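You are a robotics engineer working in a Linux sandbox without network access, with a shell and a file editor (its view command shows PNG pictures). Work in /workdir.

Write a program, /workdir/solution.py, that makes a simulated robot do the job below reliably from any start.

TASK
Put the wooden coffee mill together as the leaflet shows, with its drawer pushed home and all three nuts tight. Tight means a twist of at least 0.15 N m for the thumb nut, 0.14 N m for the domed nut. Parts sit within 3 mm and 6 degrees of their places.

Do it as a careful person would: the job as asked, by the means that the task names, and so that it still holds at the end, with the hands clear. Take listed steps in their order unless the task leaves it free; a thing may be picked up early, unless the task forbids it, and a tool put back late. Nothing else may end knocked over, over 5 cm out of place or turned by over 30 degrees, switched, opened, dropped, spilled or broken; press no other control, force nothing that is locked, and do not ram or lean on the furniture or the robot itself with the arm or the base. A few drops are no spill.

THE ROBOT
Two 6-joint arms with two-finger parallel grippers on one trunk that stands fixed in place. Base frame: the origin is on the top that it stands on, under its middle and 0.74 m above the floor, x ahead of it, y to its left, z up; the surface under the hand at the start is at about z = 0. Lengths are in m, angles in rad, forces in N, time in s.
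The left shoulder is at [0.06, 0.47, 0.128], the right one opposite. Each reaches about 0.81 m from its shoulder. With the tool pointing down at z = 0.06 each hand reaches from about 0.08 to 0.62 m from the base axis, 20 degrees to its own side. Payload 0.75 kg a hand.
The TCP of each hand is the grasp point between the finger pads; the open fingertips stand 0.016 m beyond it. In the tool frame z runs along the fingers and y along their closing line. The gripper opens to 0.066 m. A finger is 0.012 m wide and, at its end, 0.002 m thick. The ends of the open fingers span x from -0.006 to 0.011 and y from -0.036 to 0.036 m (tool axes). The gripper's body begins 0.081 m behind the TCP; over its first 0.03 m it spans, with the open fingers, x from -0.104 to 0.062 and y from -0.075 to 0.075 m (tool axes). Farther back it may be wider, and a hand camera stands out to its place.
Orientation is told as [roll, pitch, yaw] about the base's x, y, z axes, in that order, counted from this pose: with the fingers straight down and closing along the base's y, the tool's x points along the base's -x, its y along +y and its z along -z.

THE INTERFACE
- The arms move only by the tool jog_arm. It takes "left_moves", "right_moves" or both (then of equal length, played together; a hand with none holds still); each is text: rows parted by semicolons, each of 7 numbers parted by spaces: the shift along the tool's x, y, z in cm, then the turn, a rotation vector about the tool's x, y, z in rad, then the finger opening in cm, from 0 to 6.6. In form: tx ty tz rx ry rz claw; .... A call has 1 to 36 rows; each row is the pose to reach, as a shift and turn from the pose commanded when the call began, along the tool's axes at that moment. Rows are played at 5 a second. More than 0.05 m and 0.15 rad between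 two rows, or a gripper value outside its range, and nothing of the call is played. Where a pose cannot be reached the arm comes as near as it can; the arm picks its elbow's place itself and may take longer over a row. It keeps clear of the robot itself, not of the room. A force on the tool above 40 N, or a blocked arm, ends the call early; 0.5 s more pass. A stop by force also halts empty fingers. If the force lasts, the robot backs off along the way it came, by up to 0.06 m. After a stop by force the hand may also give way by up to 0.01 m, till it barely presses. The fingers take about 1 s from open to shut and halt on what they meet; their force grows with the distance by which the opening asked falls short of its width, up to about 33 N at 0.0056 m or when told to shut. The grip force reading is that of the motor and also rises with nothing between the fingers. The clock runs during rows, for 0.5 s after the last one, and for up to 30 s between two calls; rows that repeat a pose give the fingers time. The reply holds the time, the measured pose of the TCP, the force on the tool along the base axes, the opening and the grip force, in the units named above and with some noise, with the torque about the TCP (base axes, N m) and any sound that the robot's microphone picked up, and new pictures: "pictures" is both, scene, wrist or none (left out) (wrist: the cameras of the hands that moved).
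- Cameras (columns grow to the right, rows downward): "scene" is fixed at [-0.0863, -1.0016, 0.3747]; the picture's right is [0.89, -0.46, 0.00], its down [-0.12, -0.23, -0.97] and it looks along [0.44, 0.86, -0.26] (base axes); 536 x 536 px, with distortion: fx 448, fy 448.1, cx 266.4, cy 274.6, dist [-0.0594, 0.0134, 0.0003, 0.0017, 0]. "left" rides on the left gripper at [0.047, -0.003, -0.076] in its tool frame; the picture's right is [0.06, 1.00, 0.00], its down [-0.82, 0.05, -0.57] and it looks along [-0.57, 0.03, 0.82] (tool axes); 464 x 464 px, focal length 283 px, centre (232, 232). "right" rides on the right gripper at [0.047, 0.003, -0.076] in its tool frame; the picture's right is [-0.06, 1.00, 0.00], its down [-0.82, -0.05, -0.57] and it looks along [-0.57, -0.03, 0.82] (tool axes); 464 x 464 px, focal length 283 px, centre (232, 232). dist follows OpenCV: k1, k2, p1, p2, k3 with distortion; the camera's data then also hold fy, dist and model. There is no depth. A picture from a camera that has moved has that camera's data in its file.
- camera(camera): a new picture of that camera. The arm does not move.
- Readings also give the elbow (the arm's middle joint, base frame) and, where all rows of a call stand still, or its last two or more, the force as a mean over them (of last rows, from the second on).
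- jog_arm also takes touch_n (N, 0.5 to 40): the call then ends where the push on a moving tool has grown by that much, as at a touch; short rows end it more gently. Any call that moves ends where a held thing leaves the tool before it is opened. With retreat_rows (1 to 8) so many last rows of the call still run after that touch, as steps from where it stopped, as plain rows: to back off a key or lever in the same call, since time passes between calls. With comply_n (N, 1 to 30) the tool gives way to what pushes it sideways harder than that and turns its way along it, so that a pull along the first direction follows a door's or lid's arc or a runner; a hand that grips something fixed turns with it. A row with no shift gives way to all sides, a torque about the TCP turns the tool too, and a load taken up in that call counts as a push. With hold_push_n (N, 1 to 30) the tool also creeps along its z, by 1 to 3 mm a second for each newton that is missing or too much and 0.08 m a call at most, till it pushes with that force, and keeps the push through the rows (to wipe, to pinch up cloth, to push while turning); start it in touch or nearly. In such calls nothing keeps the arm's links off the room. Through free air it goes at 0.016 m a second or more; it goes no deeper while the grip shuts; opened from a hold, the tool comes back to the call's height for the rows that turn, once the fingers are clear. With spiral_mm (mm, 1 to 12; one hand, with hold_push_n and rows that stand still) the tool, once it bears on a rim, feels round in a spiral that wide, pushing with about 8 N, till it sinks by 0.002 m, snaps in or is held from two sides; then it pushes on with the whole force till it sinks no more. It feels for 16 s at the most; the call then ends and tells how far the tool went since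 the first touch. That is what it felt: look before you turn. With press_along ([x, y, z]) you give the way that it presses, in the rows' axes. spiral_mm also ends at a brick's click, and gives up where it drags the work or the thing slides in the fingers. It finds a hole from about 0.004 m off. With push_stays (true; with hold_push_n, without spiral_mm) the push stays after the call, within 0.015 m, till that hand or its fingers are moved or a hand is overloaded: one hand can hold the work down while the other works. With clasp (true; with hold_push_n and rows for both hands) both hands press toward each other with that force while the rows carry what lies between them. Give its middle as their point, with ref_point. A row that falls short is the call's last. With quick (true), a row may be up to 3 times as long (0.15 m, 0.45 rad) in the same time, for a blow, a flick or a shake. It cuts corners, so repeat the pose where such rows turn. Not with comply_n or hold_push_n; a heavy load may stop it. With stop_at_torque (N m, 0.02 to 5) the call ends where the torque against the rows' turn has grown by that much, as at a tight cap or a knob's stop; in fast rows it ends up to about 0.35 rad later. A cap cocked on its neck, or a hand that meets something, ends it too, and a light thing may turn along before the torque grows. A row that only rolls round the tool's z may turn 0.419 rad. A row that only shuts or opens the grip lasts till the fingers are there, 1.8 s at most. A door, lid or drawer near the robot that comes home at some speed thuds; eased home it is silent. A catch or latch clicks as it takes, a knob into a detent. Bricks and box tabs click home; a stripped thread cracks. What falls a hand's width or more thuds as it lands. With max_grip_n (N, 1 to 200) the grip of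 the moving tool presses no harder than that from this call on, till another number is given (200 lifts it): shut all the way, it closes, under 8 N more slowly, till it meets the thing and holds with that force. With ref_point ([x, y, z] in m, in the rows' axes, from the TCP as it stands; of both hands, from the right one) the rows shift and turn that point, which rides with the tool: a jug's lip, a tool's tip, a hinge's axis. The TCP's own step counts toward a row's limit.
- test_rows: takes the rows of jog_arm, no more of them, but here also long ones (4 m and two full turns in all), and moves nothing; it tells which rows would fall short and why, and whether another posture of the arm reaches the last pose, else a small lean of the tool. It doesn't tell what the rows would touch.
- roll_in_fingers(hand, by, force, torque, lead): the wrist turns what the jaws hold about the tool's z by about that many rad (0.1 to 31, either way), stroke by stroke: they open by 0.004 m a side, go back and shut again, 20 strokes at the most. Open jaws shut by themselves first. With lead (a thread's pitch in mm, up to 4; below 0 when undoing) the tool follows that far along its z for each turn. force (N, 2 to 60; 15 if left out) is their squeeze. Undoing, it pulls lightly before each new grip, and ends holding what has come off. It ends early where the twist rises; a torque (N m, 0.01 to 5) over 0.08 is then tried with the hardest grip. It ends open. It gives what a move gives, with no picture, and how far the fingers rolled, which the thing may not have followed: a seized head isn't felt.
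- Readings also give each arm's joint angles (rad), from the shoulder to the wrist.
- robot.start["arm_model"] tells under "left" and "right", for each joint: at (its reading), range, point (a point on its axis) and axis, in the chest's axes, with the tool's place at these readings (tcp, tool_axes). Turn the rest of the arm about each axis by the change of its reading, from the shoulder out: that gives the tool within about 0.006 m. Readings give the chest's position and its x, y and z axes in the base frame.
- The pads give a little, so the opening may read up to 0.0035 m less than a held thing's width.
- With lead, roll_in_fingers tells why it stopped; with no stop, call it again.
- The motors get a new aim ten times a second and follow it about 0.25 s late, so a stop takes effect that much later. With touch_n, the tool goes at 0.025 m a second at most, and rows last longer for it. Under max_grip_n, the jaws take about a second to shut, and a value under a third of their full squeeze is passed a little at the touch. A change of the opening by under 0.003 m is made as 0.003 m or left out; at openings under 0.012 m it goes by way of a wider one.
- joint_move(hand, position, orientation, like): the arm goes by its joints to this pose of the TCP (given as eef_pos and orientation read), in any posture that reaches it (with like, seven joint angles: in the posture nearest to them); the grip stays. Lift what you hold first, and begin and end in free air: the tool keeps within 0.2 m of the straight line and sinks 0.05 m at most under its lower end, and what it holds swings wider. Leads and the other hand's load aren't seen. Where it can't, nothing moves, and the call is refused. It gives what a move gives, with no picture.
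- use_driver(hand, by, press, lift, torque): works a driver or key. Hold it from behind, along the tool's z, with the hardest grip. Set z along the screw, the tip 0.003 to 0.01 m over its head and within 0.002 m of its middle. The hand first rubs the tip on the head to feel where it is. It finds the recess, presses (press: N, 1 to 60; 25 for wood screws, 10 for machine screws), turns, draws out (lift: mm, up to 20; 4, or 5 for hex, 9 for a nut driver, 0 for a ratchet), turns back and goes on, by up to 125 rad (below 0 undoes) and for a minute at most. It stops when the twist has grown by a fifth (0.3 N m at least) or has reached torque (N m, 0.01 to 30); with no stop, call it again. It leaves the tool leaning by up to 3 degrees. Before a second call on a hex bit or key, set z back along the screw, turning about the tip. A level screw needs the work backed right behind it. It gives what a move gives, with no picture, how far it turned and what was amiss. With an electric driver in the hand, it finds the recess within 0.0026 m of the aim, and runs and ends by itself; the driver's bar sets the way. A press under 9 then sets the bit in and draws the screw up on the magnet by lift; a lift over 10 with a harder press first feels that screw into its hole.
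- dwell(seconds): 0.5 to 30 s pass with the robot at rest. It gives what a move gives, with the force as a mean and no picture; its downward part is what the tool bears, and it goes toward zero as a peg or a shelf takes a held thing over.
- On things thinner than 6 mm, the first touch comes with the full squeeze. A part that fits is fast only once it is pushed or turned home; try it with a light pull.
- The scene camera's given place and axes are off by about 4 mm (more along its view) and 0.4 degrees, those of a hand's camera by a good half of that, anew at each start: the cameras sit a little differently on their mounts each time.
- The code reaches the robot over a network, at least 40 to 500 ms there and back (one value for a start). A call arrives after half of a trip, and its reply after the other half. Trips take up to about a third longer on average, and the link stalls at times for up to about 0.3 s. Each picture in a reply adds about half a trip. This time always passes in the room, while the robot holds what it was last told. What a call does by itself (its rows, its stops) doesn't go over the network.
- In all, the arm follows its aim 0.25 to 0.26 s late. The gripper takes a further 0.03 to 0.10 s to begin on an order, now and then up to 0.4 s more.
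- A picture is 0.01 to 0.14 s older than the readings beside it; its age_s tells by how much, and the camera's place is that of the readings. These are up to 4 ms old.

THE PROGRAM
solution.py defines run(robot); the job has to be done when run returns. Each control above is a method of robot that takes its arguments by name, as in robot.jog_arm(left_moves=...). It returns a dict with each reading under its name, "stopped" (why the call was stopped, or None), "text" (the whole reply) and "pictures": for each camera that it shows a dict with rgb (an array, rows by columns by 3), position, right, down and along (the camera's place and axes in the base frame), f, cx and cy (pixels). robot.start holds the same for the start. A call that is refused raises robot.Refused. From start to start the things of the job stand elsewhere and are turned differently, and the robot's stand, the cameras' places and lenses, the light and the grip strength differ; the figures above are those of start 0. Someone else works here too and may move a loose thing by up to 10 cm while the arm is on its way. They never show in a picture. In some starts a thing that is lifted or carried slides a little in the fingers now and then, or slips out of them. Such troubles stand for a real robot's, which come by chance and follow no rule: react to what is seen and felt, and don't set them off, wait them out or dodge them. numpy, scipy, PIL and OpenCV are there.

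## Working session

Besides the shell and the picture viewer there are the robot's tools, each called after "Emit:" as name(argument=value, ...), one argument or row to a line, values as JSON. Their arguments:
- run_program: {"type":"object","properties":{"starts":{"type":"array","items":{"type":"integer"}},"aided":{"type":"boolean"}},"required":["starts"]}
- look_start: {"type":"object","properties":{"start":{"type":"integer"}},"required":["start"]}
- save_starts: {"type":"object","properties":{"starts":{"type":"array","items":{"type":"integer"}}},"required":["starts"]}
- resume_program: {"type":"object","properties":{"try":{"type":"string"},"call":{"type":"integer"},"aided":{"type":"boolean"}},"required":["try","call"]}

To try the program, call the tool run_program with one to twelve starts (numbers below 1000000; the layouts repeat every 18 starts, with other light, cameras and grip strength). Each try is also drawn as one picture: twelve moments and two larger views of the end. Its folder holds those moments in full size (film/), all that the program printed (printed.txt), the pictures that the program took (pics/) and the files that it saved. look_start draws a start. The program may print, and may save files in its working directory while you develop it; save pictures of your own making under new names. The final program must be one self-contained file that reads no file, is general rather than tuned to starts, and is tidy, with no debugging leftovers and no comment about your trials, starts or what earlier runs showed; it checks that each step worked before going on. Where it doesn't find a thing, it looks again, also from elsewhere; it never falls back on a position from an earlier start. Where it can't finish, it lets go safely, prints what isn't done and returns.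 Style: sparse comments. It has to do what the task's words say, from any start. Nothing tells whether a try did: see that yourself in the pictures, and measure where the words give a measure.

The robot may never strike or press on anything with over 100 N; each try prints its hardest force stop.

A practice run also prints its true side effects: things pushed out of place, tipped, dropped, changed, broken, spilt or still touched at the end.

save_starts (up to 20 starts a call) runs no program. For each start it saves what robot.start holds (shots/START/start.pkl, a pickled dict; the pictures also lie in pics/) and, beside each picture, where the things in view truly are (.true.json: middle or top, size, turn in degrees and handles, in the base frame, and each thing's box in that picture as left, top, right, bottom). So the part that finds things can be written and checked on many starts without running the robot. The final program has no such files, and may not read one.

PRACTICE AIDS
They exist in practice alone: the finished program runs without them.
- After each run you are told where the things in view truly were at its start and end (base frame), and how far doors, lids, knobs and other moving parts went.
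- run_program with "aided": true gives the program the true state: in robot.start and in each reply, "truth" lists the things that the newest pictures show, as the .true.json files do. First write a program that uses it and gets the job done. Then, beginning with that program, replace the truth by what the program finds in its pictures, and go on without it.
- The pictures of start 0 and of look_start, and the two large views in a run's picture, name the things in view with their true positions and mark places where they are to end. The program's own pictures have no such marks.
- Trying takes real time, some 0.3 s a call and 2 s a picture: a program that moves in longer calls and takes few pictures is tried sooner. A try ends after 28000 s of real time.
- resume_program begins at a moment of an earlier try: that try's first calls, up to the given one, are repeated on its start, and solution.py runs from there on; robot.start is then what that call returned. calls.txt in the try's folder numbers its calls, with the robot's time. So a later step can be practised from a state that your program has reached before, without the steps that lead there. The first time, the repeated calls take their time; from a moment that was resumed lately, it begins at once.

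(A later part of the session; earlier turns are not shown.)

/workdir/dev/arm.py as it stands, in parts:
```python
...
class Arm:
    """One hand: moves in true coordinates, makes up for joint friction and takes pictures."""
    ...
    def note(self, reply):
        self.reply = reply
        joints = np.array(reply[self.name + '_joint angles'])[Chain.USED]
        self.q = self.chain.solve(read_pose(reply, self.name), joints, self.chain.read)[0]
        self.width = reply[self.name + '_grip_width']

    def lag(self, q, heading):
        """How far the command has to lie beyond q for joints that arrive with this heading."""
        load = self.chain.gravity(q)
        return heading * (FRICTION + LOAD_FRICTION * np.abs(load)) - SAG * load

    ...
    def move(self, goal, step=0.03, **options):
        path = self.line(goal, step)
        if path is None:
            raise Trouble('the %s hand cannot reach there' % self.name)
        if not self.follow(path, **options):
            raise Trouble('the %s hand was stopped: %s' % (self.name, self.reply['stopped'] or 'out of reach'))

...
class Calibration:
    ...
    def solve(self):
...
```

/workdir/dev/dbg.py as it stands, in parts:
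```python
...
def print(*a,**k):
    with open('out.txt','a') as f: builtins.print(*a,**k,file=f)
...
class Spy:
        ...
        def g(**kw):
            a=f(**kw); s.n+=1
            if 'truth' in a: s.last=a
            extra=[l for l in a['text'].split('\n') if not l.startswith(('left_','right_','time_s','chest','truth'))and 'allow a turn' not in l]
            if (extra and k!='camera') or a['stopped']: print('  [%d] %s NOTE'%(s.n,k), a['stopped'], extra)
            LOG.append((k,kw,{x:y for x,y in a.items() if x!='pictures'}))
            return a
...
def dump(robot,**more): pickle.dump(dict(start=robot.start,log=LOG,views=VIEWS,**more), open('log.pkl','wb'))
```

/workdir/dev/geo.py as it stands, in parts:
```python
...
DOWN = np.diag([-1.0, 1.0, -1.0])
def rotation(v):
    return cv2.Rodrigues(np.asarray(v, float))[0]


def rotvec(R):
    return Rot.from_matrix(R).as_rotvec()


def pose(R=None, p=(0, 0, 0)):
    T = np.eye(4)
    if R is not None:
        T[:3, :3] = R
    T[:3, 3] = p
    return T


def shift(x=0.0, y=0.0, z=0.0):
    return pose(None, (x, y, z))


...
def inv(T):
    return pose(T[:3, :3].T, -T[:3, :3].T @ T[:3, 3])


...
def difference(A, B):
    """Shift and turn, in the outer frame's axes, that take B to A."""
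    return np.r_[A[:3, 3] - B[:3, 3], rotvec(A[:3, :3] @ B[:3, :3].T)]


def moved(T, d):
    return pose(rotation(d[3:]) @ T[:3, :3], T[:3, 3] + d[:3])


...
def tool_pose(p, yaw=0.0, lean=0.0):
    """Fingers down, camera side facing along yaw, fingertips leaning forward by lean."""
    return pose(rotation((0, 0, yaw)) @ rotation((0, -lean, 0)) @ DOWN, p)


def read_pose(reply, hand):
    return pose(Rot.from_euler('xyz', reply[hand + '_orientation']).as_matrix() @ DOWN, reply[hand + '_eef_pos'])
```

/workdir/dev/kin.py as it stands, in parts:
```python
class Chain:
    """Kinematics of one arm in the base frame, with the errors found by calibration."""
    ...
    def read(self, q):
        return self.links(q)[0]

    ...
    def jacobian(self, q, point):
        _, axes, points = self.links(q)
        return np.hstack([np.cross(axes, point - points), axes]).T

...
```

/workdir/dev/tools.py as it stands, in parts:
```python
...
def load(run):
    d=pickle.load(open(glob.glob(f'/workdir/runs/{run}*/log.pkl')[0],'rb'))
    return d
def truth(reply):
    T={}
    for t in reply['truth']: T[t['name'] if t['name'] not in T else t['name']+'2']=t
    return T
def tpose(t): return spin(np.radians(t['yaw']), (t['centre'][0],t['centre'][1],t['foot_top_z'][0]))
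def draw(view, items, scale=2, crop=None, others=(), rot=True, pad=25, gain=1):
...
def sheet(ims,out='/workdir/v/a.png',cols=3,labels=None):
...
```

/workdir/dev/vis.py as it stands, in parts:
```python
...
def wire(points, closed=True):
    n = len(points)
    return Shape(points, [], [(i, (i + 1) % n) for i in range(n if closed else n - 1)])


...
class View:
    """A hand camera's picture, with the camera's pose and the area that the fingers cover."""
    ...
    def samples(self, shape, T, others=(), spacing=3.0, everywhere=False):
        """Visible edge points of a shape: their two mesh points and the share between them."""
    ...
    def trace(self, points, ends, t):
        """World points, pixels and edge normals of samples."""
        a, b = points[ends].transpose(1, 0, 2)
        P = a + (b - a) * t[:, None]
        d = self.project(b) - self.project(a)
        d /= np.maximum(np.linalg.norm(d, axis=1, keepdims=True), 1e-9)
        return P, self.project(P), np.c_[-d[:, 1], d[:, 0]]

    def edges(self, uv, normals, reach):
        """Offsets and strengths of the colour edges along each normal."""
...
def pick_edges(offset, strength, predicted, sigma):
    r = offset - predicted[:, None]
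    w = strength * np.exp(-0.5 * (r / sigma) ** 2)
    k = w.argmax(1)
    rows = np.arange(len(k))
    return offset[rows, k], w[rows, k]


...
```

```bash
cd /workdir; export OMP_NUM_THREADS=1; cat > dev/h2.py <<'E'
exec(open('/workdir/dev/tools.py').read())
np.set_printoptions(precision=1,suppress=True,linewidth=220,formatter={'float':lambda v:'%6.1f'%v})
for r in sorted(glob.glob('runs/008*')):
    d=load(r[5:]); tb=tpose(truth(d['start'])['mill box'])
    o=open(r+'/out.txt').read().split('\n')
    print(r,'box-truth',difference(d['box'],tb)*1000,'scores',[l.split('score ')[1][:4] for l in o if 'score' in l][::2],[l for l in o if 'NOTE' in l or 'skip' in l])
    for h in ('left','right'):
        e=d['errors'][h]*1000; print('  ',h[0],e[:6],e[7:11],e[12:17],e[18:])
    for h in ('left','right'):
        L=[l for l in d['lags'] if l[0]==h]; lag=np.array([l[2] for l in L]); sg=np.array([l[3] for l in L]); g=np.array([l[4] for l in L])
        out=[]
        for j in range(6):
            A=np.c_[sg[:,j],np.ones(len(L))] if j not in (1,2) else np.c_[sg[:,j],sg[:,j]*abs(g[:,j]),np.ones(len(L)),g[:,j]]
            x=np.linalg.lstsq(A,lag[:,j],rcond=None)[0]; out.append(' '.join('%.1f'%v for v in x*1000)+' (%.1f)'%(np.std(A@x-lag[:,j])*1000))
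        print('    lag',h[0],' | '.join(out))
print(g.min(0),g.max(0))
E
python3 dev/h2.py
```

```text
runs/008_start0 box-truth [   1.0   -0.3    0.0    0.0    0.0   -5.4] scores ['0.87', '0.80', '0.81', '0.81', '0.85', '0.65', '0.71', '0.70', '0.64'] ['skip 1.4 0.6', 'skip -1.3 0.6']
   l [   9.2   -4.6    2.3   -2.8  -37.5  -59.0] [   0.2    0.9   -4.3   -4.0] [  -1.3    0.7   -3.4    0.8   -4.0] [   1.4    0.1    0.9   -1.7    0.2    0.1]
   r [  -8.4   -1.7   -1.3   23.0   12.8  -40.2] [   0.1   -0.7   -1.9   -0.6] [   1.3   -0.7   -1.1    1.0   -0.9] [   1.2   -0.5    1.6    2.8   -1.6   -0.1]
    lag l 2.2 0.8 (2.9) | 7.1 1.8 -1.4 -3.0 (2.6) | -11.1 4.5 30.8 -11.0 (4.2) | 3.0 -0.4 (2.4) | 4.1 -0.7 (3.7) | 2.8 0.6 (3.1)
    lag r 2.9 -1.0 (2.5) | 6.6 2.1 1.8 -4.4 (3.5) | 17.5 -3.4 -29.7 7.0 (5.1) | 3.1 0.7 (2.7) | 5.5 -0.8 (4.2) | 3.4 -1.1 (3.5)
runs/008_start10 box-truth [   3.6   -0.7    0.0    0.0    0.0    2.6] scores ['0.75', '0.71', '0.72', '0.72', '0.70', '0.68', '0.73', '0.68'] ['skip 1.4 0.6', 'skip 0 0.45', 'skip -0.7 0.65', 'skip -1.3 0.6']
   l [  10.6    2.6    2.4  -35.1  -28.9   13.0] [  -0.1    0.4   -0.4   -0.0] [  -0.7   -0.8    0.4    2.0   -3.4] [  -2.1   -1.4    0.8   -1.0   -3.1    0.1]
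   r [   1.2   -1.0    0.7   -7.7   -6.7   60.5] [   0.2   -0.4   14.2   11.8] [   0.7    0.8    2.5    3.3   -0.8] [   3.6   -1.1   -3.3   -0.3    3.5    0.6]
    lag l 3.6 -0.5 (3.4) | 8.4 1.8 -4.6 -2.5 (3.6) | 71.8 -18.2 97.8 -29.9 (5.3) | 2.5 0.6 (2.9) | 3.8 1.2 (4.0) | 1.9 -0.3 (4.7)
    lag r 2.6 0.6 (3.2) | 8.1 1.5 -5.5 -1.9 (3.1) | 15.0 -2.6 -5.7 -1.0 (4.8) | 2.9 -0.4 (3.1) | 5.4 1.0 (4.4) | 2.5 0.8 (4.1)
runs/008_start2 box-truth [   7.8    1.4    0.0    0.0    0.0    2.3] scores ['0.85', '0.81', '0.83', '0.82', '0.85', '0.77', '0.71', '0.82', '0.81', '0.77'] []
   l [  -4.2    3.2   -4.3   -0.1  -23.7   26.4] [  -0.1    1.4    3.2    5.3] [  -0.4    1.7    1.7    1.6   -7.3] [   5.9   -1.2   -2.5   -0.5   -0.1    0.1]
   r [  -9.4    7.1   -3.8   40.1  -31.9   17.2] [  -0.3   -0.5   -5.4    0.2] [   0.4   -1.7   -0.3   -4.5   -8.8] [  -0.8    1.3   -1.3    0.1    1.2   -0.2]
    lag l 3.5 -0.3 (4.5) | 9.1 0.9 -5.0 -2.4 (3.7) | -47.7 15.4 -120.2 32.0 (5.3) | 4.1 0.3 (2.4) | 4.3 -0.8 (4.5) | 4.9 -0.4 (5.2)
    lag r 1.9 -2.1 (5.3) | 14.1 0.4 -2.6 -2.7 (5.2) | 13.1 -1.8 17.0 -7.1 (6.1) | 2.8 1.2 (2.4) | 3.8 -0.2 (5.6) | 4.2 -3.2 (5.6)
runs/008_start6 box-truth [   5.1    1.8    0.0    0.0    0.0    2.7] scores ['0.75', '0.73', '0.78', '0.75', '0.72', '0.80', '0.82', '0.82', '0.75'] ['skip 1.4 0.6', 'skip 0 0.45', 'skip -1.3 0.6']
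   l [  -7.9   -3.9    2.3    7.2   -7.0  -34.0] [   0.2   -2.1    7.9    7.1] [   0.1    0.6    0.8   -1.8    5.6] [  -0.4   -0.4   -0.6   -0.0   -3.4    0.4]
   r [  -5.8    1.5   -6.6   29.0  -24.8  -25.4] [  -0.1   -0.3    1.8    3.6] [  -0.1   -0.6    0.7    3.8    0.9] [   2.9    1.7   -1.1   -2.0    0.1   -0.5]
    lag l 3.6 0.9 (3.2) | 4.4 2.3 1.5 -3.5 (4.9) | -16.4 6.5 -22.7 3.7 (8.3) | 4.0 -0.8 (2.4) | 4.9 -0.5 (5.5) | 3.6 1.1 (4.2)
    lag r 3.8 -2.2 (4.0) | 4.3 2.6 -0.1 -3.5 (3.8) | 31.3 -7.2 -17.2 3.2 (5.3) | 2.8 1.1 (3.0) | 4.6 -1.3 (3.7) | 2.0 -2.1 (5.8)
[   0.0    2.0    3.1   -0.1    0.0   -0.0] [   0.0    6.9    3.7    0.2    0.3   -0.0]
```

```bash
cd /workdir; export OMP_NUM_THREADS=1; cat > dev/h3.py <<'E'
exec(open('/workdir/dev/tools.py').read())
np.set_printoptions(precision=1,suppress=True,linewidth=220,formatter={'float':lambda v:'%6.1f'%v})
d=load('008_start2')
for l in d['lags'][:24]: print(l[0],(l[1]).round(2)*100,l[2]*1000,l[3].astype(int),l[4][1:3])
print(d['log'][-3][2]['text'])
E
python3 dev/h3.py
```

```text
right [ 128.0   20.0  138.0  -25.0  142.0   83.0] [   1.7    1.0  -11.0   -2.1    7.2   -3.9] [ 1  1  1 -1  1 -1] [   5.9    3.6]
right [ 128.0   21.0  138.0  -25.0  142.0   82.0] [   3.3  -34.8  -22.3    1.4    1.3    1.8] [ 1 -1 -1  1 -1  1] [   6.0    3.6]
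right [ 120.0   16.0  145.0    2.0  129.0  -18.0] [  -2.3    0.6   -0.6    5.5   -4.7   -9.7] [ 1  1  1  1 -1 -1] [   5.8    3.7]
right [ 119.0   16.0  146.0    2.0  129.0  -18.0] [  -3.9  -28.9  -19.7   -2.2    1.2   -1.9] [-1 -1 -1 -1  1  1] [   5.8    3.6]
right [ 109.0   37.0  114.0    3.0  146.0  -28.0] [   2.4   -6.8   14.1   -4.4  -13.3   -1.2] [ 1  1  1 -1 -1 -1] [   6.9    3.6]
right [ 109.0   38.0  115.0    3.0  146.0  -28.0] [   2.3  -45.3   -7.4    2.7    1.8    1.1] [ 1 -1 -1  1  1  1] [   6.9    3.6]
right [ 112.0   30.0  127.0   -5.0  134.0    3.0] [  -1.0   -6.4   -8.1   -3.7   -7.5    3.5] [-1  1 -1 -1 -1  1] [   6.5    3.6]
right [ 112.0   29.0  128.0   -5.0  134.0    3.0] [  -3.2   -3.2  -14.5    3.9   -0.4   -2.8] [-1  1 -1  1 -1 -1] [   6.5    3.7]
right [  59.0  -13.0  221.0   -1.0  107.0  -44.0] [   1.3  -38.2    3.0    4.0   19.7   -3.8] [ 1 -1  1  1  1 -1] [   3.4    3.1]
right [  59.0  -14.0  221.0   -2.0  108.0  -42.0] [ -10.9   -9.8   -9.2    5.4    6.5  -16.6] [-1  1 -1  1 -1 -1] [   3.4    3.1]
right [  60.0  -11.0  215.0   -4.0  107.0    7.0] [   0.4  -27.2   -7.0   -0.8   -0.4    1.9] [ 1 -1 -1 -1  1  1] [   3.7    3.2]
right [  60.0  -11.0  216.0   -4.0  106.0    8.0] [  -0.5  -24.5  -13.3    1.4    1.0   -0.1] [-1 -1 -1 -1  1  1] [   3.6    3.1]
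right [  64.0  -40.0  245.0   11.0   92.0  -55.0] [  -2.6    4.0    1.4    2.1   -6.0    3.5] [-1  1  1  1 -1  1] [   2.0    3.2]
right [  64.0  -40.0  245.0   11.0   92.0  -54.0] [  -2.8    7.3  -15.4    6.1    3.2   -2.8] [ 1  1 -1  1  1  1] [   2.0    3.2]
right [  72.0  -31.0  236.0   -0.0  100.0  -18.0] [  -4.7    9.5  -18.6    4.2   -3.8   -8.8] [-1  1 -1  1 -1 -1] [   2.5    3.2]
right [  71.0  -28.0  235.0   -0.0   99.0  -19.0] [  -2.5  -28.0  -10.1   -0.5    5.7    2.9] [-1 -1 -1 -1  1  1] [   2.6    3.1]
right [  64.0  -18.0  187.0   -7.0  136.0   26.0] [  -3.0  -30.5    3.2   -2.6    2.6   -6.3] [-1 -1  1 -1  1 -1] [   3.6    3.5]
right [  64.0  -19.0  187.0   -8.0  136.0   26.0] [   3.8   -0.6    4.1    0.9   -2.5   -2.7] [ 1  1  1 -1  1 -1] [   3.6    3.5]
right [  69.0  -11.0  183.0  -11.0  135.0   49.0] [   6.4    8.4  -22.2    3.9    1.6    2.1] [ 1  1 -1  1 -1 -1] [   4.0    3.5]
right [  69.0  -10.0  183.0  -10.0  135.0   49.0] [   9.3  -22.9   -9.0   -1.2    7.9    7.9] [ 1 -1  1  1  1  1] [   4.1    3.5]
right [  75.0  -34.0  210.0  -22.0  103.0   44.0] [  -7.7    4.3  -12.3    1.3  -10.3   -9.0] [ 1  1 -1  1 -1 -1] [   2.8    3.7]
right [  76.0  -34.0  210.0  -23.0  103.0   45.0] [ -18.6    6.5   -4.6   10.5   -4.2  -25.8] [ 1  1  1  1  1 -1] [   2.8    3.7]
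right [  70.0  -25.0  202.0   -6.0  102.0    6.0] [  -2.0   12.1  -11.7    3.0    3.4   -1.5] [1 1 1 1 1 1] [   3.3    3.7]
right [  70.0  -23.0  201.0   -6.0  103.0    6.0] [  -8.0  -23.0   -1.8    6.8   -7.2   -5.1] [-1 -1  1  1 -1  1] [   3.4    3.6]
time_s: 274.3
left_eef_pos: [0.3361, 0.258, 0.1855]
left_orientation: [0.0, -0.356, -0.731]
left_ft_force: [1.8, -0.2, 3.5]
left_torque: [-0.06, -0.28, -0.04]
left_grip_width: 0.066
left_gripper_force: 0.0
left_joint angles: [0.635, -0.244, 0.0, 2.019, 0.04, 1.014, -0.112]
left_elbow: [0.048, 0.4789, 0.4339]
right_eef_pos: [0.2995, -0.3109, 0.2454]
right_orientation: [-0.037, 0.045, 0.513]
right_ft_force: [0.4, 1.4, -0.3]
right_torque: [-0.02, -0.03, 0.02]
right_grip_width: 0.066
right_gripper_force: 0.2
right_joint angles: [0.609, -0.204, 0.0, 1.738, -0.031, 1.656, 0.093]
right_elbow: [0.0579, -0.471, 0.4341]
left joints allow a turn about the tool's z of: [2.967, -3.142]
chest position: [0.0, 0.0001, 0.1279]
chest axes: [[1.0, 0.0, 0.0], [0.0, 1.0, 0.0], [0.0, 0.0, 1.0]]
```

```bash
cd /workdir; export OMP_NUM_THREADS=1; cat > dev/h4.py <<'E'
exec(open('/workdir/dev/tools.py').read())
np.set_printoptions(precision=1,suppress=True,linewidth=220,formatter={'float':lambda v:'%6.1f'%v})
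d=load(sys.argv[1]); hand=sys.argv[2]
ch=Chain(d['start']['arm_model'][hand],np.array(d['start']['chest position']))
C=None;n=0
for i,(k,kw,r) in enumerate(d['log']):
    if k=='joint_move' and kw['hand']==hand: C=pose(Rot.from_euler('xyz',kw['orientation']).as_matrix()@DOWN,kw['position']); print('jm',difference(read_pose(r,hand),C)*1000)
    elif k=='jog_arm' and hand+'_moves' in kw and C is not None:
        rows=[np.array(x.split(),float) for x in kw[hand+'_moves'].split(';')]
        Cs=[C]+[C@pose(rotation(x[3:6]),x[:3]/100) for x in rows]; C=Cs[-1]
        e=difference(read_pose(r,hand),C)*1000; last=difference(Cs[-1],Cs[-3])*1000
        qj=np.array(r[hand+'_joint angles'])[Chain.USED]; b=ch.axes[0]; az=qj[0]; Rz=rotation((0,0,-az))
        print(i,len(rows),'%.1f'%(r['time_s']-t),'err(rad,tan,z)',Rz@e[:3],Rz@e[3:],'last step',Rz@last[:3],'F',Rz@np.array(r[hand+'_ft_force']))
    t=r.get('time_s',0) or t
E
python3 dev/h4.py 008_start2 right
```

```text
jm [   0.2    0.1   -0.3    1.0   -1.7    1.0]
34 2 1.4 err(rad,tan,z) [  -0.4   -1.9   -4.9] [  -1.0   25.0   -4.9] last step [  -1.8    0.3  -26.2] F [   6.6    0.4    3.8]
35 10 2.9 err(rad,tan,z) [  -3.6    1.0   -7.8] [   2.3   17.8   -1.6] last step [  24.7   15.4    0.4] F [ -10.7   -0.9   -4.4]
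36 2 1.3 err(rad,tan,z) [  -0.3    2.4  -16.1] [   3.1   32.2    0.5] last step [  -2.2   -1.4   14.3] F [  -3.5    0.9   -5.4]
37 4 1.7 err(rad,tan,z) [  -0.9   -0.3   -3.1] [   2.6    2.1   -3.8] last step [  -7.9    4.2  -35.0] F [   1.8   -0.7    3.6]
38 4 1.7 err(rad,tan,z) [  -0.8   -1.7  -22.9] [  -2.0   56.3   -1.3] last step [  11.9   17.3   33.3] F [   1.3   -0.5   -4.7]
39 10 3.0 err(rad,tan,z) [  -0.4    1.9  -12.6] [  -0.9   28.4   -4.4] last step [   1.7    1.3   -8.3] F [  -5.2    0.5   -3.5]
40 4 1.7 err(rad,tan,z) [  -1.1   -0.0   -0.2] [  -3.2    5.0   -6.8] last step [   4.2   17.4  -33.4] F [   1.3   -0.6    4.2]
41 4 1.7 err(rad,tan,z) [  -1.2    2.2  -20.0] [   2.7   47.6    2.0] last step [  -2.3  -17.4   33.4] F [  -0.1    0.3   -5.4]
42 4 1.8 err(rad,tan,z) [  -3.0    2.1   -6.0] [  -2.1   14.6   -0.5] last step [  16.1  -15.0    3.0] F [ -13.5   -0.2   -5.2]
43 4 1.7 err(rad,tan,z) [   0.5   -0.3    0.9] [   4.4    6.1   -3.0] last step [   5.3    5.0  -37.5] F [   2.6   -0.8    4.2]
44 4 1.6 err(rad,tan,z) [   3.0   -1.7  -24.9] [  -3.0   50.9   -1.5] last step [  -3.8   18.7   37.7] F [   5.6    0.7   -0.9]
45 4 1.8 err(rad,tan,z) [   2.8   -2.1  -20.2] [  -0.8   43.6    0.6] last step [  -2.2   -0.6    5.1] F [  14.8   -1.6    4.4]
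46 4 1.7 err(rad,tan,z) [  -2.5    1.2   -6.3] [   2.7   22.1    3.9] last step [  18.8  -18.0   -8.1] F [ -11.5    0.0   -3.7]
47 4 1.7 err(rad,tan,z) [  -2.6    0.8   -6.6] [  -3.2   18.0    0.2] last step [  18.5   -4.7   -8.7] F [  -4.8    0.8   -0.2]
48 2 1.4 err(rad,tan,z) [  -2.1    0.6   -7.3] [  -1.5   12.0    1.1] last step [  -2.1   -0.0   10.0] F [ -13.0    0.8   -5.4]
49 11 3.1 err(rad,tan,z) [  -0.1   -0.1   -7.1] [   0.3   16.6   -1.0] last step [ -14.6  -24.2    0.2] F [   8.6   -0.1    2.7]
50 5 1.9 err(rad,tan,z) [   2.9    0.3   -2.9] [  -6.4    2.9   -4.1] last step [   0.5    0.9  -28.6] F [   0.6   -0.7    4.5]
51 4 1.7 err(rad,tan,z) [   3.6   -1.0   -9.8] [  -3.6   15.4   -3.2] last step [ -19.3   12.9   -0.6] F [   8.9   -1.1   -1.6]
52 4 1.7 err(rad,tan,z) [  -2.2    2.1   -5.1] [  -4.8   12.3   -3.3] last step [  19.3   -0.3    0.4] F [  -8.6    0.4   -0.3]
53 6 2.2 err(rad,tan,z) [  -3.3   -0.0   -3.4] [   0.4   13.9   -4.9] last step [   5.1   -0.7    2.8] F [  -7.5   -2.1   -1.4]
54 4 1.7 err(rad,tan,z) [  -3.1    0.0  -10.2] [   0.4   34.7    1.0] last step [   7.7    1.2   22.4] F [   0.3   -1.4   -7.0]
55 4 1.7 err(rad,tan,z) [  -4.9   -0.1  -11.1] [  -1.4   36.8    0.9] last step [   7.6  -13.1   22.4] F [   1.9    0.4   -4.3]
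56 7 2.4 err(rad,tan,z) [  -0.4   -0.5   -4.8] [  -2.3   22.5   -2.8] last step [  -9.5    6.1   -0.3] F [   7.4   -1.0    1.0]
57 4 1.7 err(rad,tan,z) [  -0.7    0.4    1.2] [  -2.3    0.3    7.5] last step [  -6.3   -0.9  -18.3] F [   0.7    0.8    4.8]
58 4 1.7 err(rad,tan,z) [  -4.4   -0.3   -2.8] [  -5.2    5.2    2.5] last step [   5.2   11.4    3.7] F [  -7.1   -0.8   -3.0]
59 4 1.7 err(rad,tan,z) [  -5.3   -1.3   -3.4] [   1.7    8.7   -1.2] last step [   7.4    0.6    2.7] F [  -7.7    0.3   -1.9]
60 4 1.7 err(rad,tan,z) [  -6.7    0.5   -3.0] [  -2.9   12.9   -2.2] last step [  19.4    0.0    3.6] F [  -6.6    1.5   -1.0]
61 4 1.7 err(rad,tan,z) [  -3.1    0.7   -9.9] [   0.2   32.4    5.1] last step [   7.8  -11.6   19.3] F [   1.0    0.5   -7.0]
62 6 2.2 err(rad,tan,z) [  -0.2    2.7  -11.7] [   0.2   29.5    0.1] last step [  -0.3   -0.4   25.4] F [   1.0    0.1   -6.0]
63 6 2.2 err(rad,tan,z) [  -4.1    1.7   -5.4] [   3.1   16.4    6.9] last step [  14.0   -6.5    1.5] F [  -8.9    0.3   -5.1]
64 2 1.3 err(rad,tan,z) [  -1.5    1.1    0.0] [   2.8    1.3    1.5] last step [  -2.2    0.1  -13.6] F [  -0.4    0.7    3.4]
65 4 1.7 err(rad,tan,z) [   3.6    1.5   -8.7] [   3.3   24.5   -3.5] last step [ -19.3  -14.7   -1.1] F [   9.7    0.6    1.6]
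66 4 1.7 err(rad,tan,z) [   0.4   -1.4    1.1] [  -0.7   -1.1   -6.8] last step [ -12.1    1.2  -26.4] F [   1.1   -1.1    3.0]
67 3 1.5 err(rad,tan,z) [  -4.4   -1.0   -4.3] [  -1.2   17.5    2.0] last step [  12.1    6.7   -4.9] F [  -8.1   -1.3   -3.4]
68 4 1.7 err(rad,tan,z) [  -5.7   -2.9   -4.0] [  -4.1   12.6   -3.7] last step [  19.9   14.7   -1.1] F [  -8.3   -1.2   -2.6]
69 4 1.7 err(rad,tan,z) [   0.6   -2.9  -10.4] [   0.5   24.9   -1.0] last step [ -18.9   14.7   -0.3] F [   8.7   -0.6    1.4]
70 5 2.0 err(rad,tan,z) [   0.9    0.1   -7.9] [   4.2   29.3   -5.0] last step [  -3.2   -0.2    2.2] F [   8.7   -0.7    2.2]
71 4 1.7 err(rad,tan,z) [  -4.9    2.0   -3.7] [   1.5   16.3   -2.7] last step [  19.5   13.7    4.6] F [  -7.1   -0.5   -2.9]
72 4 1.6 err(rad,tan,z) [  -1.5    4.1    0.6] [  -1.4   -2.7   -4.3] last step [ -11.8   12.9  -30.6] F [  -0.5    0.5    3.2]
73 4 1.8 err(rad,tan,z) [  -3.8    2.0   -5.9] [  -1.7    9.8   -2.0] last step [   9.8    1.8    1.4] F [  -8.2    0.7   -3.8]
74 4 1.7 err(rad,tan,z) [  -3.0    0.2    0.3] [  -2.4   -3.8    1.1] last step [ -12.6   14.1  -31.5] F [   1.5   -1.1    3.7]
75 4 1.7 err(rad,tan,z) [  -0.3    1.6   -9.1] [  -4.8   31.9    3.7] last step [  -5.7   -2.4    0.7] F [   9.5    0.2    2.6]
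76 5 2.0 err(rad,tan,z) [  -1.7    1.1   -4.8] [   0.1    7.1    6.3] last step [ -15.4   -6.5   16.3] F [  -8.0    0.8   -6.3]
```

```bash
cd /workdir; export OMP_NUM_THREADS=1; cat > dev/e4.py <<'E'
def run(robot):
    robot=Spy(robot)
    np.set_printoptions(precision=1,suppress=True,linewidth=250,formatter={'float':lambda v:'%5.1f'%v})
    l,a=Arm(robot,'left'),Arm(robot,'right'); ch=a.chain
    l.move(tool_pose((0.3,0.35,0.25),-0.5))
    G=tool_pose((0.23,-0.05,0.21),1.18); a.move(G)
    a.note(robot.joint_move(hand='right',position=list(G[:3,3]),orientation=list(Rot.from_matrix(G[:3,:3]@DOWN).as_euler('xyz'))))
    C=[G]
    def send(Ts,**kw):
        o=inv(C[0]); rows=[]
        for T in Ts:
            D=o@T; rows.append(' '.join('%.5f'%v for v in np.r_[D[:3,3]*100,rotvec(D[:3,:3]),6.6]))
        a.note(robot.jog_arm(right_moves='; '.join(rows),**kw)); C[0]=Ts[-1]
        return state()
    def state(): return np.r_[G[:3,:3].T@(ch.read(a.q)[:3,3]-C[0][:3,3])*1000,G[:3,:3].T@np.array(a.reply['right_ft_force'])]
    def show(name,X):
        X=np.array(X); print(name); print(' x',X[:,0]); print(' y',X[:,1]); print(' z',X[:,2]); print('fx',X[:,3]); print('fy',X[:,4])
    T=lambda x=0,y=0,z=0:G@shift(x/1000,y/1000,z/1000)
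    send([T(0,10,-10)]*2+[T()]*2)
    show('still rows',[send([T()]*3) for k in range(14)])
    X=[]
    for k in range(14): a.note(robot.dwell(seconds=1.5)); X.append(state())
    show('dwell',X)
    show('same move 10',[send([T(0,10,-25)]*2+[T()]*2) for k in range(24)])
    show('same move slow',[send([T(0,10*s,-25*s) for s in (.5,1,1,.8,.6,.4,.2,.1,0,0)]) for k in range(24)])
    show('same move 4',[send([T(0,4,-25)]*2+[T()]*2) for k in range(24)])
    show('only z',[send([T(0,0,-25)]*2+[T()]*2) for k in range(24)])
    show('ramp y .5',[send([T(0,-0.5*k)]*2) for k in range(24)])
    dump(robot)
E
./b geo vis parts0 kin arm dbg e4
```

```text
ok 669 lines
```

Emit:
run_program(
  starts=[2],
  aided=true,
)

```text
start 2: the program ran to its end; ended at 286 s after 152 calls; force stops 0; side effects: none; picture: runs/009_start2/film.png
truly, at the start (base frame, m): mill box middle [0.267, 0.027, 0.077], turned -93.0 degrees; grounds drawer middle [0.275, 0.358, 0.031], turned -97.0 degrees; burr ring middle [0.392, 0.359, 0.027], turned -97.0 degrees; burr shaft middle [0.365, 0.261, 0.075], turned -97.0 degrees; brass hopper middle [0.23, 0.228, 0.027], turned -97.0 degrees; shaft bridge middle [0.417, -0.299, 0.026], turned -87.0 degrees; notched collar middle [0.302, -0.395, 0.015], turned -87.0 degrees; mill crank middle [0.339, -0.296, 0.04], turned -87.0 degrees; domed nut middle [0.239, -0.348, 0.02], turned -87.0 degrees; thumb nut middle [0.243, -0.228, 0.016], turned -87.0 degrees; thumb nut middle [0.246, -0.288, 0.016], turned -87.0 degrees; mill fittings board middle [0.327, -0.304, 0.011], turned -87.0 degrees; box mill leaflet middle [0.617, -0.387, 0.133], turned -88.0 degrees; mill parts board middle [0.308, 0.288, 0.012], turned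 -97.0 degrees
truly, at the end (base frame, m): mill box middle [0.267, 0.027, 0.077], turned -93.0 degrees; grounds drawer middle [0.275, 0.358, 0.031], turned -97.0 degrees; burr ring middle [0.392, 0.359, 0.027], turned -97.0 degrees; burr shaft middle [0.365, 0.261, 0.075], turned -97.0 degrees; brass hopper middle [0.23, 0.228, 0.027], turned -97.0 degrees; shaft bridge middle [0.417, -0.299, 0.026], turned -87.0 degrees; notched collar middle [0.302, -0.395, 0.015], turned -87.0 degrees; mill crank middle [0.339, -0.296, 0.04], turned -87.0 degrees; domed nut middle [0.239, -0.348, 0.02], turned -87.0 degrees; thumb nut middle [0.243, -0.228, 0.016], turned -87.0 degrees; thumb nut middle [0.246, -0.288, 0.016], turned -87.0 degrees; mill parts board middle [0.308, 0.288, 0.012], turned -97.0 degrees; mill fittings board middle [0.327, -0.304, 0.011], turned -87.0 degrees
```

```bash
cd /workdir; cat $(ls -d runs/* | tail -1)/out.txt
```

```text
still rows
 x [ -0.3  -0.2  -0.1   0.1   0.2   0.2  -0.1  -0.1  -0.0   0.0   0.0  -0.0  -0.0  -0.1]
 y [  0.4   0.3   0.3   0.1  -0.1  -0.2   0.0  -0.1  -0.1  -0.2  -0.2  -0.3  -0.3  -0.4]
 z [  4.7   5.1   5.4   5.6   5.9   6.1   6.3   6.5   6.7   7.0   7.1   7.3   7.4   7.5]
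fx [ -3.2  -2.3  -0.4   0.0   0.5   0.4   0.8   1.4   0.7   1.8   1.3   1.4   0.8   0.9]
fy [  0.7   0.2  -0.6   0.3  -0.5   0.1  -0.7  -0.3   0.5   0.5  -0.3  -1.1   0.0   0.3]
dwell
 x [ -0.1  -0.1  -0.1  -0.2  -0.2  -0.1  -0.1  -0.1  -0.1  -0.1  -0.0   0.1   0.1   0.1]
 y [ -0.5  -0.6  -0.6  -0.7  -0.7  -0.7  -0.7  -0.7  -0.7  -0.8  -0.9  -0.9  -0.9  -0.9]
 z [  7.9   8.0   8.2   8.3   8.4   8.2   8.3   8.4   8.5   8.6   8.9   9.1   9.2   9.3]
fx [  1.6   2.0   1.3   1.0   1.6   0.4   1.2   1.3   2.2  -2.5  -1.5  -1.2  -1.2  -0.6]
fy [ -0.1  -0.3  -0.8  -0.4   0.3  -0.5   0.7   0.7  -0.2   0.4   0.4  -1.0  -0.3   1.1]
same move 10
 x [  0.1   0.0   0.0   0.6   1.6   0.6   0.4  -0.6   0.1   1.0   0.2  -0.8  -2.3  -1.2  -1.3   0.1  -0.5   0.2  -0.3  -1.4  -2.3  -3.6  -3.6  -0.4]
 y [  0.8   1.6  -0.4   1.0   1.5   1.4   0.8   1.8   3.1   2.1   2.4   1.7   2.0   0.0   1.4   1.4   0.9   2.6   1.1  -0.5   1.9   2.7   1.4   1.0]
 z [  8.5   7.6   7.5   8.6  10.3  10.2  10.0   5.7   7.3   9.8   6.9   3.1   5.8   7.7   6.9  11.1   8.3  11.9  12.4   9.8   6.3   7.5   5.4  12.8]
fx [ -7.4  -6.3  -6.9  -8.8  -9.9  -9.2  -7.3  -6.3  -6.6  -9.9  -6.0  -4.2  -4.4  -6.8  -7.4 -10.0  -8.5  -9.1  -7.8  -7.0  -3.5  -4.5  -6.4 -11.0]
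fy [  0.9   1.1   0.3   0.1   0.4   0.3   1.2   0.8   1.2   0.6   0.4   0.1  -0.0   0.6   0.2   0.1   0.9  -0.1   0.4   0.8   0.1   0.4   1.3   0.2]
same move slow
 x [ -0.5  -0.8  -1.6  -1.9  -0.6  -1.6  -1.7  -1.3  -1.0  -1.2  -2.0  -0.7  -1.0  -1.0  -1.0  -1.3  -1.4  -1.6  -1.5  -1.2  -0.9  -2.2  -0.8  -0.8]
 y [  0.4   1.5   1.7   1.1   2.1   0.6   1.2   1.1   1.2   0.9   1.2   0.6   1.4   1.3   1.4   1.1   1.6   0.5  -0.2   1.6   0.4   1.1   1.0   0.8]
 z [ 13.4  11.9  10.8   8.9  10.6   9.4   9.7  10.8  10.5  10.9   8.0  10.6  10.0  10.5  10.5  10.3   8.6   7.8   8.3   8.3  10.1   6.9  10.6  10.6]
fx [-10.4  -9.8  -9.4  -6.9  -9.8  -9.2  -7.2  -9.2  -8.8  -8.1  -7.1  -8.4  -8.3  -8.5  -8.2  -8.5  -8.8  -7.7  -8.9  -7.0  -8.3  -6.4  -8.6  -9.3]
fy [  0.7  -0.3   0.8   0.6   1.0   0.4   1.0   0.2   0.7   1.5   0.3   0.6   0.9   0.4  -0.2  -0.5   0.6   0.9   0.3   0.5   0.2  -0.2   1.0   0.3]
same move 4
 x [ -1.1   0.0  -0.4   1.4  -0.7  -1.3  -2.0   0.1  -0.4  -0.2   0.9   0.9  -0.9   0.0  -1.2  -1.5  -1.7  -0.5  -1.1  -2.0  -1.1  -0.1  -0.9  -1.1]
 y [  1.4   1.9   0.5   1.5   1.9   2.7   1.2  -0.3   0.4   2.1  -0.5   0.3   1.6   2.4   0.6   0.2  -1.3   2.5  -0.1  -0.2   0.7   2.0   2.1   0.1]
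 z [  9.1  12.7  10.8  14.6   9.1   6.4   5.7  12.2  11.9  10.4  13.2  13.5   9.1  12.6   9.8   6.1   5.8   8.6   8.0   6.0   7.9   8.9   5.5   7.8]
fx [ -8.2 -10.1  -8.4 -11.7  -7.8  -7.5  -6.4  -9.9  -8.4  -8.1 -10.9 -11.8  -6.0  -8.8  -5.9  -6.7  -6.1  -8.4  -5.9  -5.4  -6.1  -9.0  -6.5  -7.5]
fy [  0.5   0.7   0.2   1.3   0.4  -0.1  -0.4   0.2   0.0   0.8   0.4   1.1   0.6   0.7   0.9   1.4   0.2   0.1   0.2   0.5   0.7   0.1   0.2  -0.3]
only z
 x [ -0.2  -0.8  -0.4  -0.1  -2.6  -3.4  -3.0  -1.9  -1.1   0.2  -0.3  -1.1  -2.8  -1.6  -0.8  -1.5  -1.0   0.7   0.6  -1.1  -0.9  -0.2  -1.1  -0.9]
 y [ -0.7  -0.0  -0.0  -0.1   0.1  -0.0  -0.2   0.4   1.5   2.6   2.2   1.1   0.8   0.0  -0.4  -0.2   1.7   1.8  -0.7  -1.8  -1.8  -1.6  -1.7  -1.6]
 z [  9.3   9.9   9.2  10.6   2.8   3.6   7.3  10.9  11.8  14.9  13.1  11.3   7.4  11.0  11.6  11.8  11.2  14.2  14.4   9.7   9.5  12.6  10.3  10.5]
fx [ -8.8  -7.3  -7.7  -9.4  -4.4  -3.7  -6.9  -9.5  -9.9 -12.8 -11.3 -10.7  -7.9  -8.4  -9.7  -9.2  -9.5 -12.6 -12.2  -9.0  -9.0  -9.6  -7.7  -9.0]
fy [  0.7  -0.7  -0.4  -0.1  -0.4  -0.9  -0.3  -1.4  -0.8   0.2  -0.6   0.4   0.7   0.2   0.2   0.3  -1.1   1.6   0.3  -0.3   0.6  -1.2  -0.2  -0.1]
ramp y .5
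 x [ -0.7  -0.7  -0.7  -0.7  -0.7  -0.7  -0.7  -0.9  -0.8  -0.8  -0.8  -0.7  -0.7  -0.5  -0.6  -0.5  -0.5  -0.5  -0.5  -0.5  -0.5  -0.4  -0.5  -0.5]
 y [ -1.5  -1.0  -0.3   0.1   0.5   0.8   1.2   0.6   1.0   1.4   0.6   0.9   1.3   0.5   0.0   0.5   0.8   1.2   0.9   1.3   1.8   1.1   0.7   1.1]
 z [ 10.7  10.8  10.7  10.6  10.4  10.4  10.5  10.6  10.7  10.8  10.7  10.8  10.8  10.8  10.9  11.0  11.1  11.1  11.0  11.0  10.9  10.7  10.8  10.8]
fx [ -7.4  -3.1  -3.8   5.7   1.2  -3.3  -2.7  -3.5  -4.4  -3.6  -4.8  -4.0  -0.0  -4.2  -4.4  -3.3  -3.8  -2.1  -0.8  -1.6  -1.6  -0.8  -0.3  -0.9]
fy [  0.1   0.2  -0.1  -0.2   0.2  -0.5   1.2   0.2   0.3   0.7   0.0  -0.2   0.4   0.4   0.5   1.5  -0.1   0.2  -0.5   1.0   0.3   0.5   1.1   1.2]
```

```bash
cd /workdir; export OMP_NUM_THREADS=1; cat > dev/h5.py <<'E'
exec(open('/workdir/dev/tools.py').read())
def finger_wires(p,w):
    s=None
    for sg in (1,-1):
        def P(*names): return np.array([(p[n+'x'],sg*(w*500+p[n+'y']),p[n+'z']) for n in names])/1000
        t=wire(P('A','B','F'),False)+wire(P('G','H'),False)+wire(P('D','C','E'),False)
        s=t if s is None else s+t
    return s
p=dict(Ax=9.7,Ay=-.3,Az=14.8,Bx=-.87,By=-.23,Bz=15.2,Fx=-22.7,Fy=5.8,Fz=-45,Gx=8,Gy=2.77,Gz=17,Hx=16.7,Hy=20.1,Hz=-25,Cx=2.6,Cy=1.69,Cz=-2.14,Dx=-13.9,Dy=6.2,Dz=-48,Ex=4.93,Ey=3.88,Ez=-17)
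groups=[]
for r in ['005_start1']+[x[5:] for x in sorted(glob.glob('runs/008*'))]:
    d=load(r)
    for h in ('left','right'):
        vs=[v for v in d['views'] if v['tag']=='fingers' and v['n']==h]
        V=[View(dict(rgb=v['rgb'],f=v['f'],cx=232,cy=232),v['mount']) for v in vs]
        groups.append(dict(V=V,w=[v['width'] for v in vs],x=np.zeros(6),e=d['errors'][h][18:],name=r+h[0],c=vs[0]['mount'][:3,3]))
free=[k for k in p if k not in ('Fz','Hz','Dz','Ez','Gz')]; p0=dict(p)
sig=np.array([1.3,1.0,1.5,3,3,3])/1000
for reach in (12,10,8,6,5,4,3,3,2.5):
    rows=[]
    for g in groups:
        R=[]
        for v,w in zip(g['V'],g['w']):
            if 'T0' not in vars(v): v.T0=v.T
            v.T=moved(v.T0,g['x']*sig)
            S=finger_wires(p,w); dP=[(finger_wires({**p,k:p[k]+0.05},w).points-S.points)/0.05 for k in free]
            ends,t=v.samples(S,np.eye(4),spacing=3); P,uv,n=v.trace(S.points,ends,t); J=v.jacobian(P,n,v.T[:3,3])
            Jp=np.array([((q[ends[:,0]]*(1-t[:,None])+q[ends[:,1]]*t[:,None])*J[:,:3]).sum(1) for q in dP]).T
            R.append((*v.edges(uv,n,reach),-J*sig,Jp))
        rows.append([np.vstack(a) for a in zip(*R)])
    dp=np.zeros(len(free)); dx=[np.zeros(6) for g in groups]
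    for sigma in np.geomspace(reach*0.6,max(0.6,reach*0.2),6):
        A=np.eye(len(free))/9; b=-np.array([p[k]-p0[k] for k in free])/9; back=[]
        for g,r,d in zip(groups,rows,dx):
            tg,w=pick_edges(r[0],r[1],r[2]@d+r[3]@dp,sigma); g['score']=w.mean(); w=w/(4*sigma**2)/4
            Hx=np.linalg.inv((r[2].T*w)@r[2]+np.eye(6)); Hxp=(r[2].T*w)@r[3]; bx=(r[2].T*w)@tg-g['x']
            A+=(r[3].T*w)@r[3]-Hxp.T@Hx@Hxp; b+=(r[3].T*w)@tg-Hxp.T@Hx@bx; back.append((Hx,Hxp,bx)); g['sd']=np.sqrt(np.diag(Hx))*sig
        dp=np.linalg.solve(A,b); dx=[k[0]@(k[2]-k[1]@dp) for k in back]
    for k,d in zip(free,dp): p[k]+=d
    for g,d in zip(groups,dx): g['x']=g['x']+d
print({k:round(float(v),2) for k,v in p.items()}); print(np.sqrt(np.diag(np.linalg.inv(A))).round(2))
np.set_printoptions(precision=1,suppress=True,linewidth=250,formatter={'float':lambda v:'%5.1f'%v})
for g in groups: print('%-14s'%g['name'],'kin',g['e']*1000,'delta',g['x']*sig*1000,'sd',g['sd']*1000,'%.2f'%g['score'])
g=groups[3]; sheet([draw(g['V'][i],[(finger_wires(p,g['w'][i]),np.eye(4))],2,(0,140,464,464),rot=False,gain=2) for i in (0,2)],cols=2)
E
python3 dev/h5.py
```

```text
{'Ax': 9.69, 'Ay': -0.06, 'Az': 15.67, 'Bx': -1.04, 'By': -0.13, 'Bz': 15.54, 'Fx': -23.1, 'Fy': 6.09, 'Fz': -45.0, 'Gx': 8.45, 'Gy': 1.23, 'Gz': 17.0, 'Hx': 16.89, 'Hy': 19.8, 'Hz': -25.0, 'Cx': 2.51, 'Cy': 1.79, 'Cz': -1.81, 'Dx': -14.34, 'Dy': 6.52, 'Dz': -48.0, 'Ex': 5.39, 'Ey': 3.31, 'Ez': -17.0}
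[3.   0.12 0.68 0.42 0.05 0.53 0.44 0.07 0.43 0.48 0.42 0.42 0.4  0.05 0.51 0.44 0.07 0.44 0.16]
005_start1l    kin [  3.2  -2.4  -1.3  -4.8  -3.8  -0.2] delta [  0.4  -0.4  -0.8  -2.9  -0.4  -0.6] sd [  0.1   0.1   0.2   1.3   1.9   1.4] 0.91
005_start1r    kin [ -1.0  -0.2  -0.6  -1.3  -0.7  -0.0] delta [ -0.4   0.0  -0.1   0.8   1.0   2.8] sd [  0.1   0.1   0.2   1.2   1.8   1.2] 0.90
008_start0l    kin [  1.4   0.1   0.9  -1.7   0.2   0.1] delta [ -0.4   0.4   2.6   0.4   0.3  -3.3] sd [  0.1   0.1   0.2   1.2   1.8   1.3] 0.85
008_start0r    kin [  1.2  -0.5   1.6   2.8  -1.6  -0.1] delta [ -0.2  -0.3   0.6   1.3  -0.5   0.5] sd [  0.1   0.1   0.2   1.1   1.7   1.3] 0.89
008_start10l   kin [ -2.1  -1.4   0.8  -1.0  -3.1   0.1] delta [  0.3   0.4   0.3  -0.3  -0.9  -0.5] sd [  0.1   0.1   0.2   1.2   1.7   1.2] 0.88
008_start10r   kin [  3.6  -1.1  -3.3  -0.3   3.5   0.6] delta [  0.1  -0.6  -1.6   2.0  -0.3  -4.6] sd [  0.1   0.2   0.2   1.3   2.0   1.4] 0.84
008_start2l    kin [  5.9  -1.2  -2.5  -0.5  -0.1   0.1] delta [  0.3  -0.1  -1.5  -1.0  -0.3  -3.3] sd [  0.1   0.2   0.2   1.3   2.0   1.5] 0.93
008_start2r    kin [ -0.8   1.3  -1.3   0.1   1.2  -0.2] delta [ -0.2   0.8   0.5   1.7   0.7   5.2] sd [  0.1   0.1   0.2   1.2   1.8   1.2] 0.94
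008_start6l    kin [ -0.4  -0.4  -0.6  -0.0  -3.4   0.4] delta [ -0.2   0.5   0.2  -0.9   0.7  -4.4] sd [  0.1   0.1   0.2   1.2   1.8   1.3] 0.92
008_start6r    kin [  2.9   1.7  -1.1  -2.0   0.1  -0.5] delta [  0.3   0.0  -0.5   2.2  -0.4   1.2] sd [  0.1   0.1   0.2   1.2   1.9   1.3] 0.91
```

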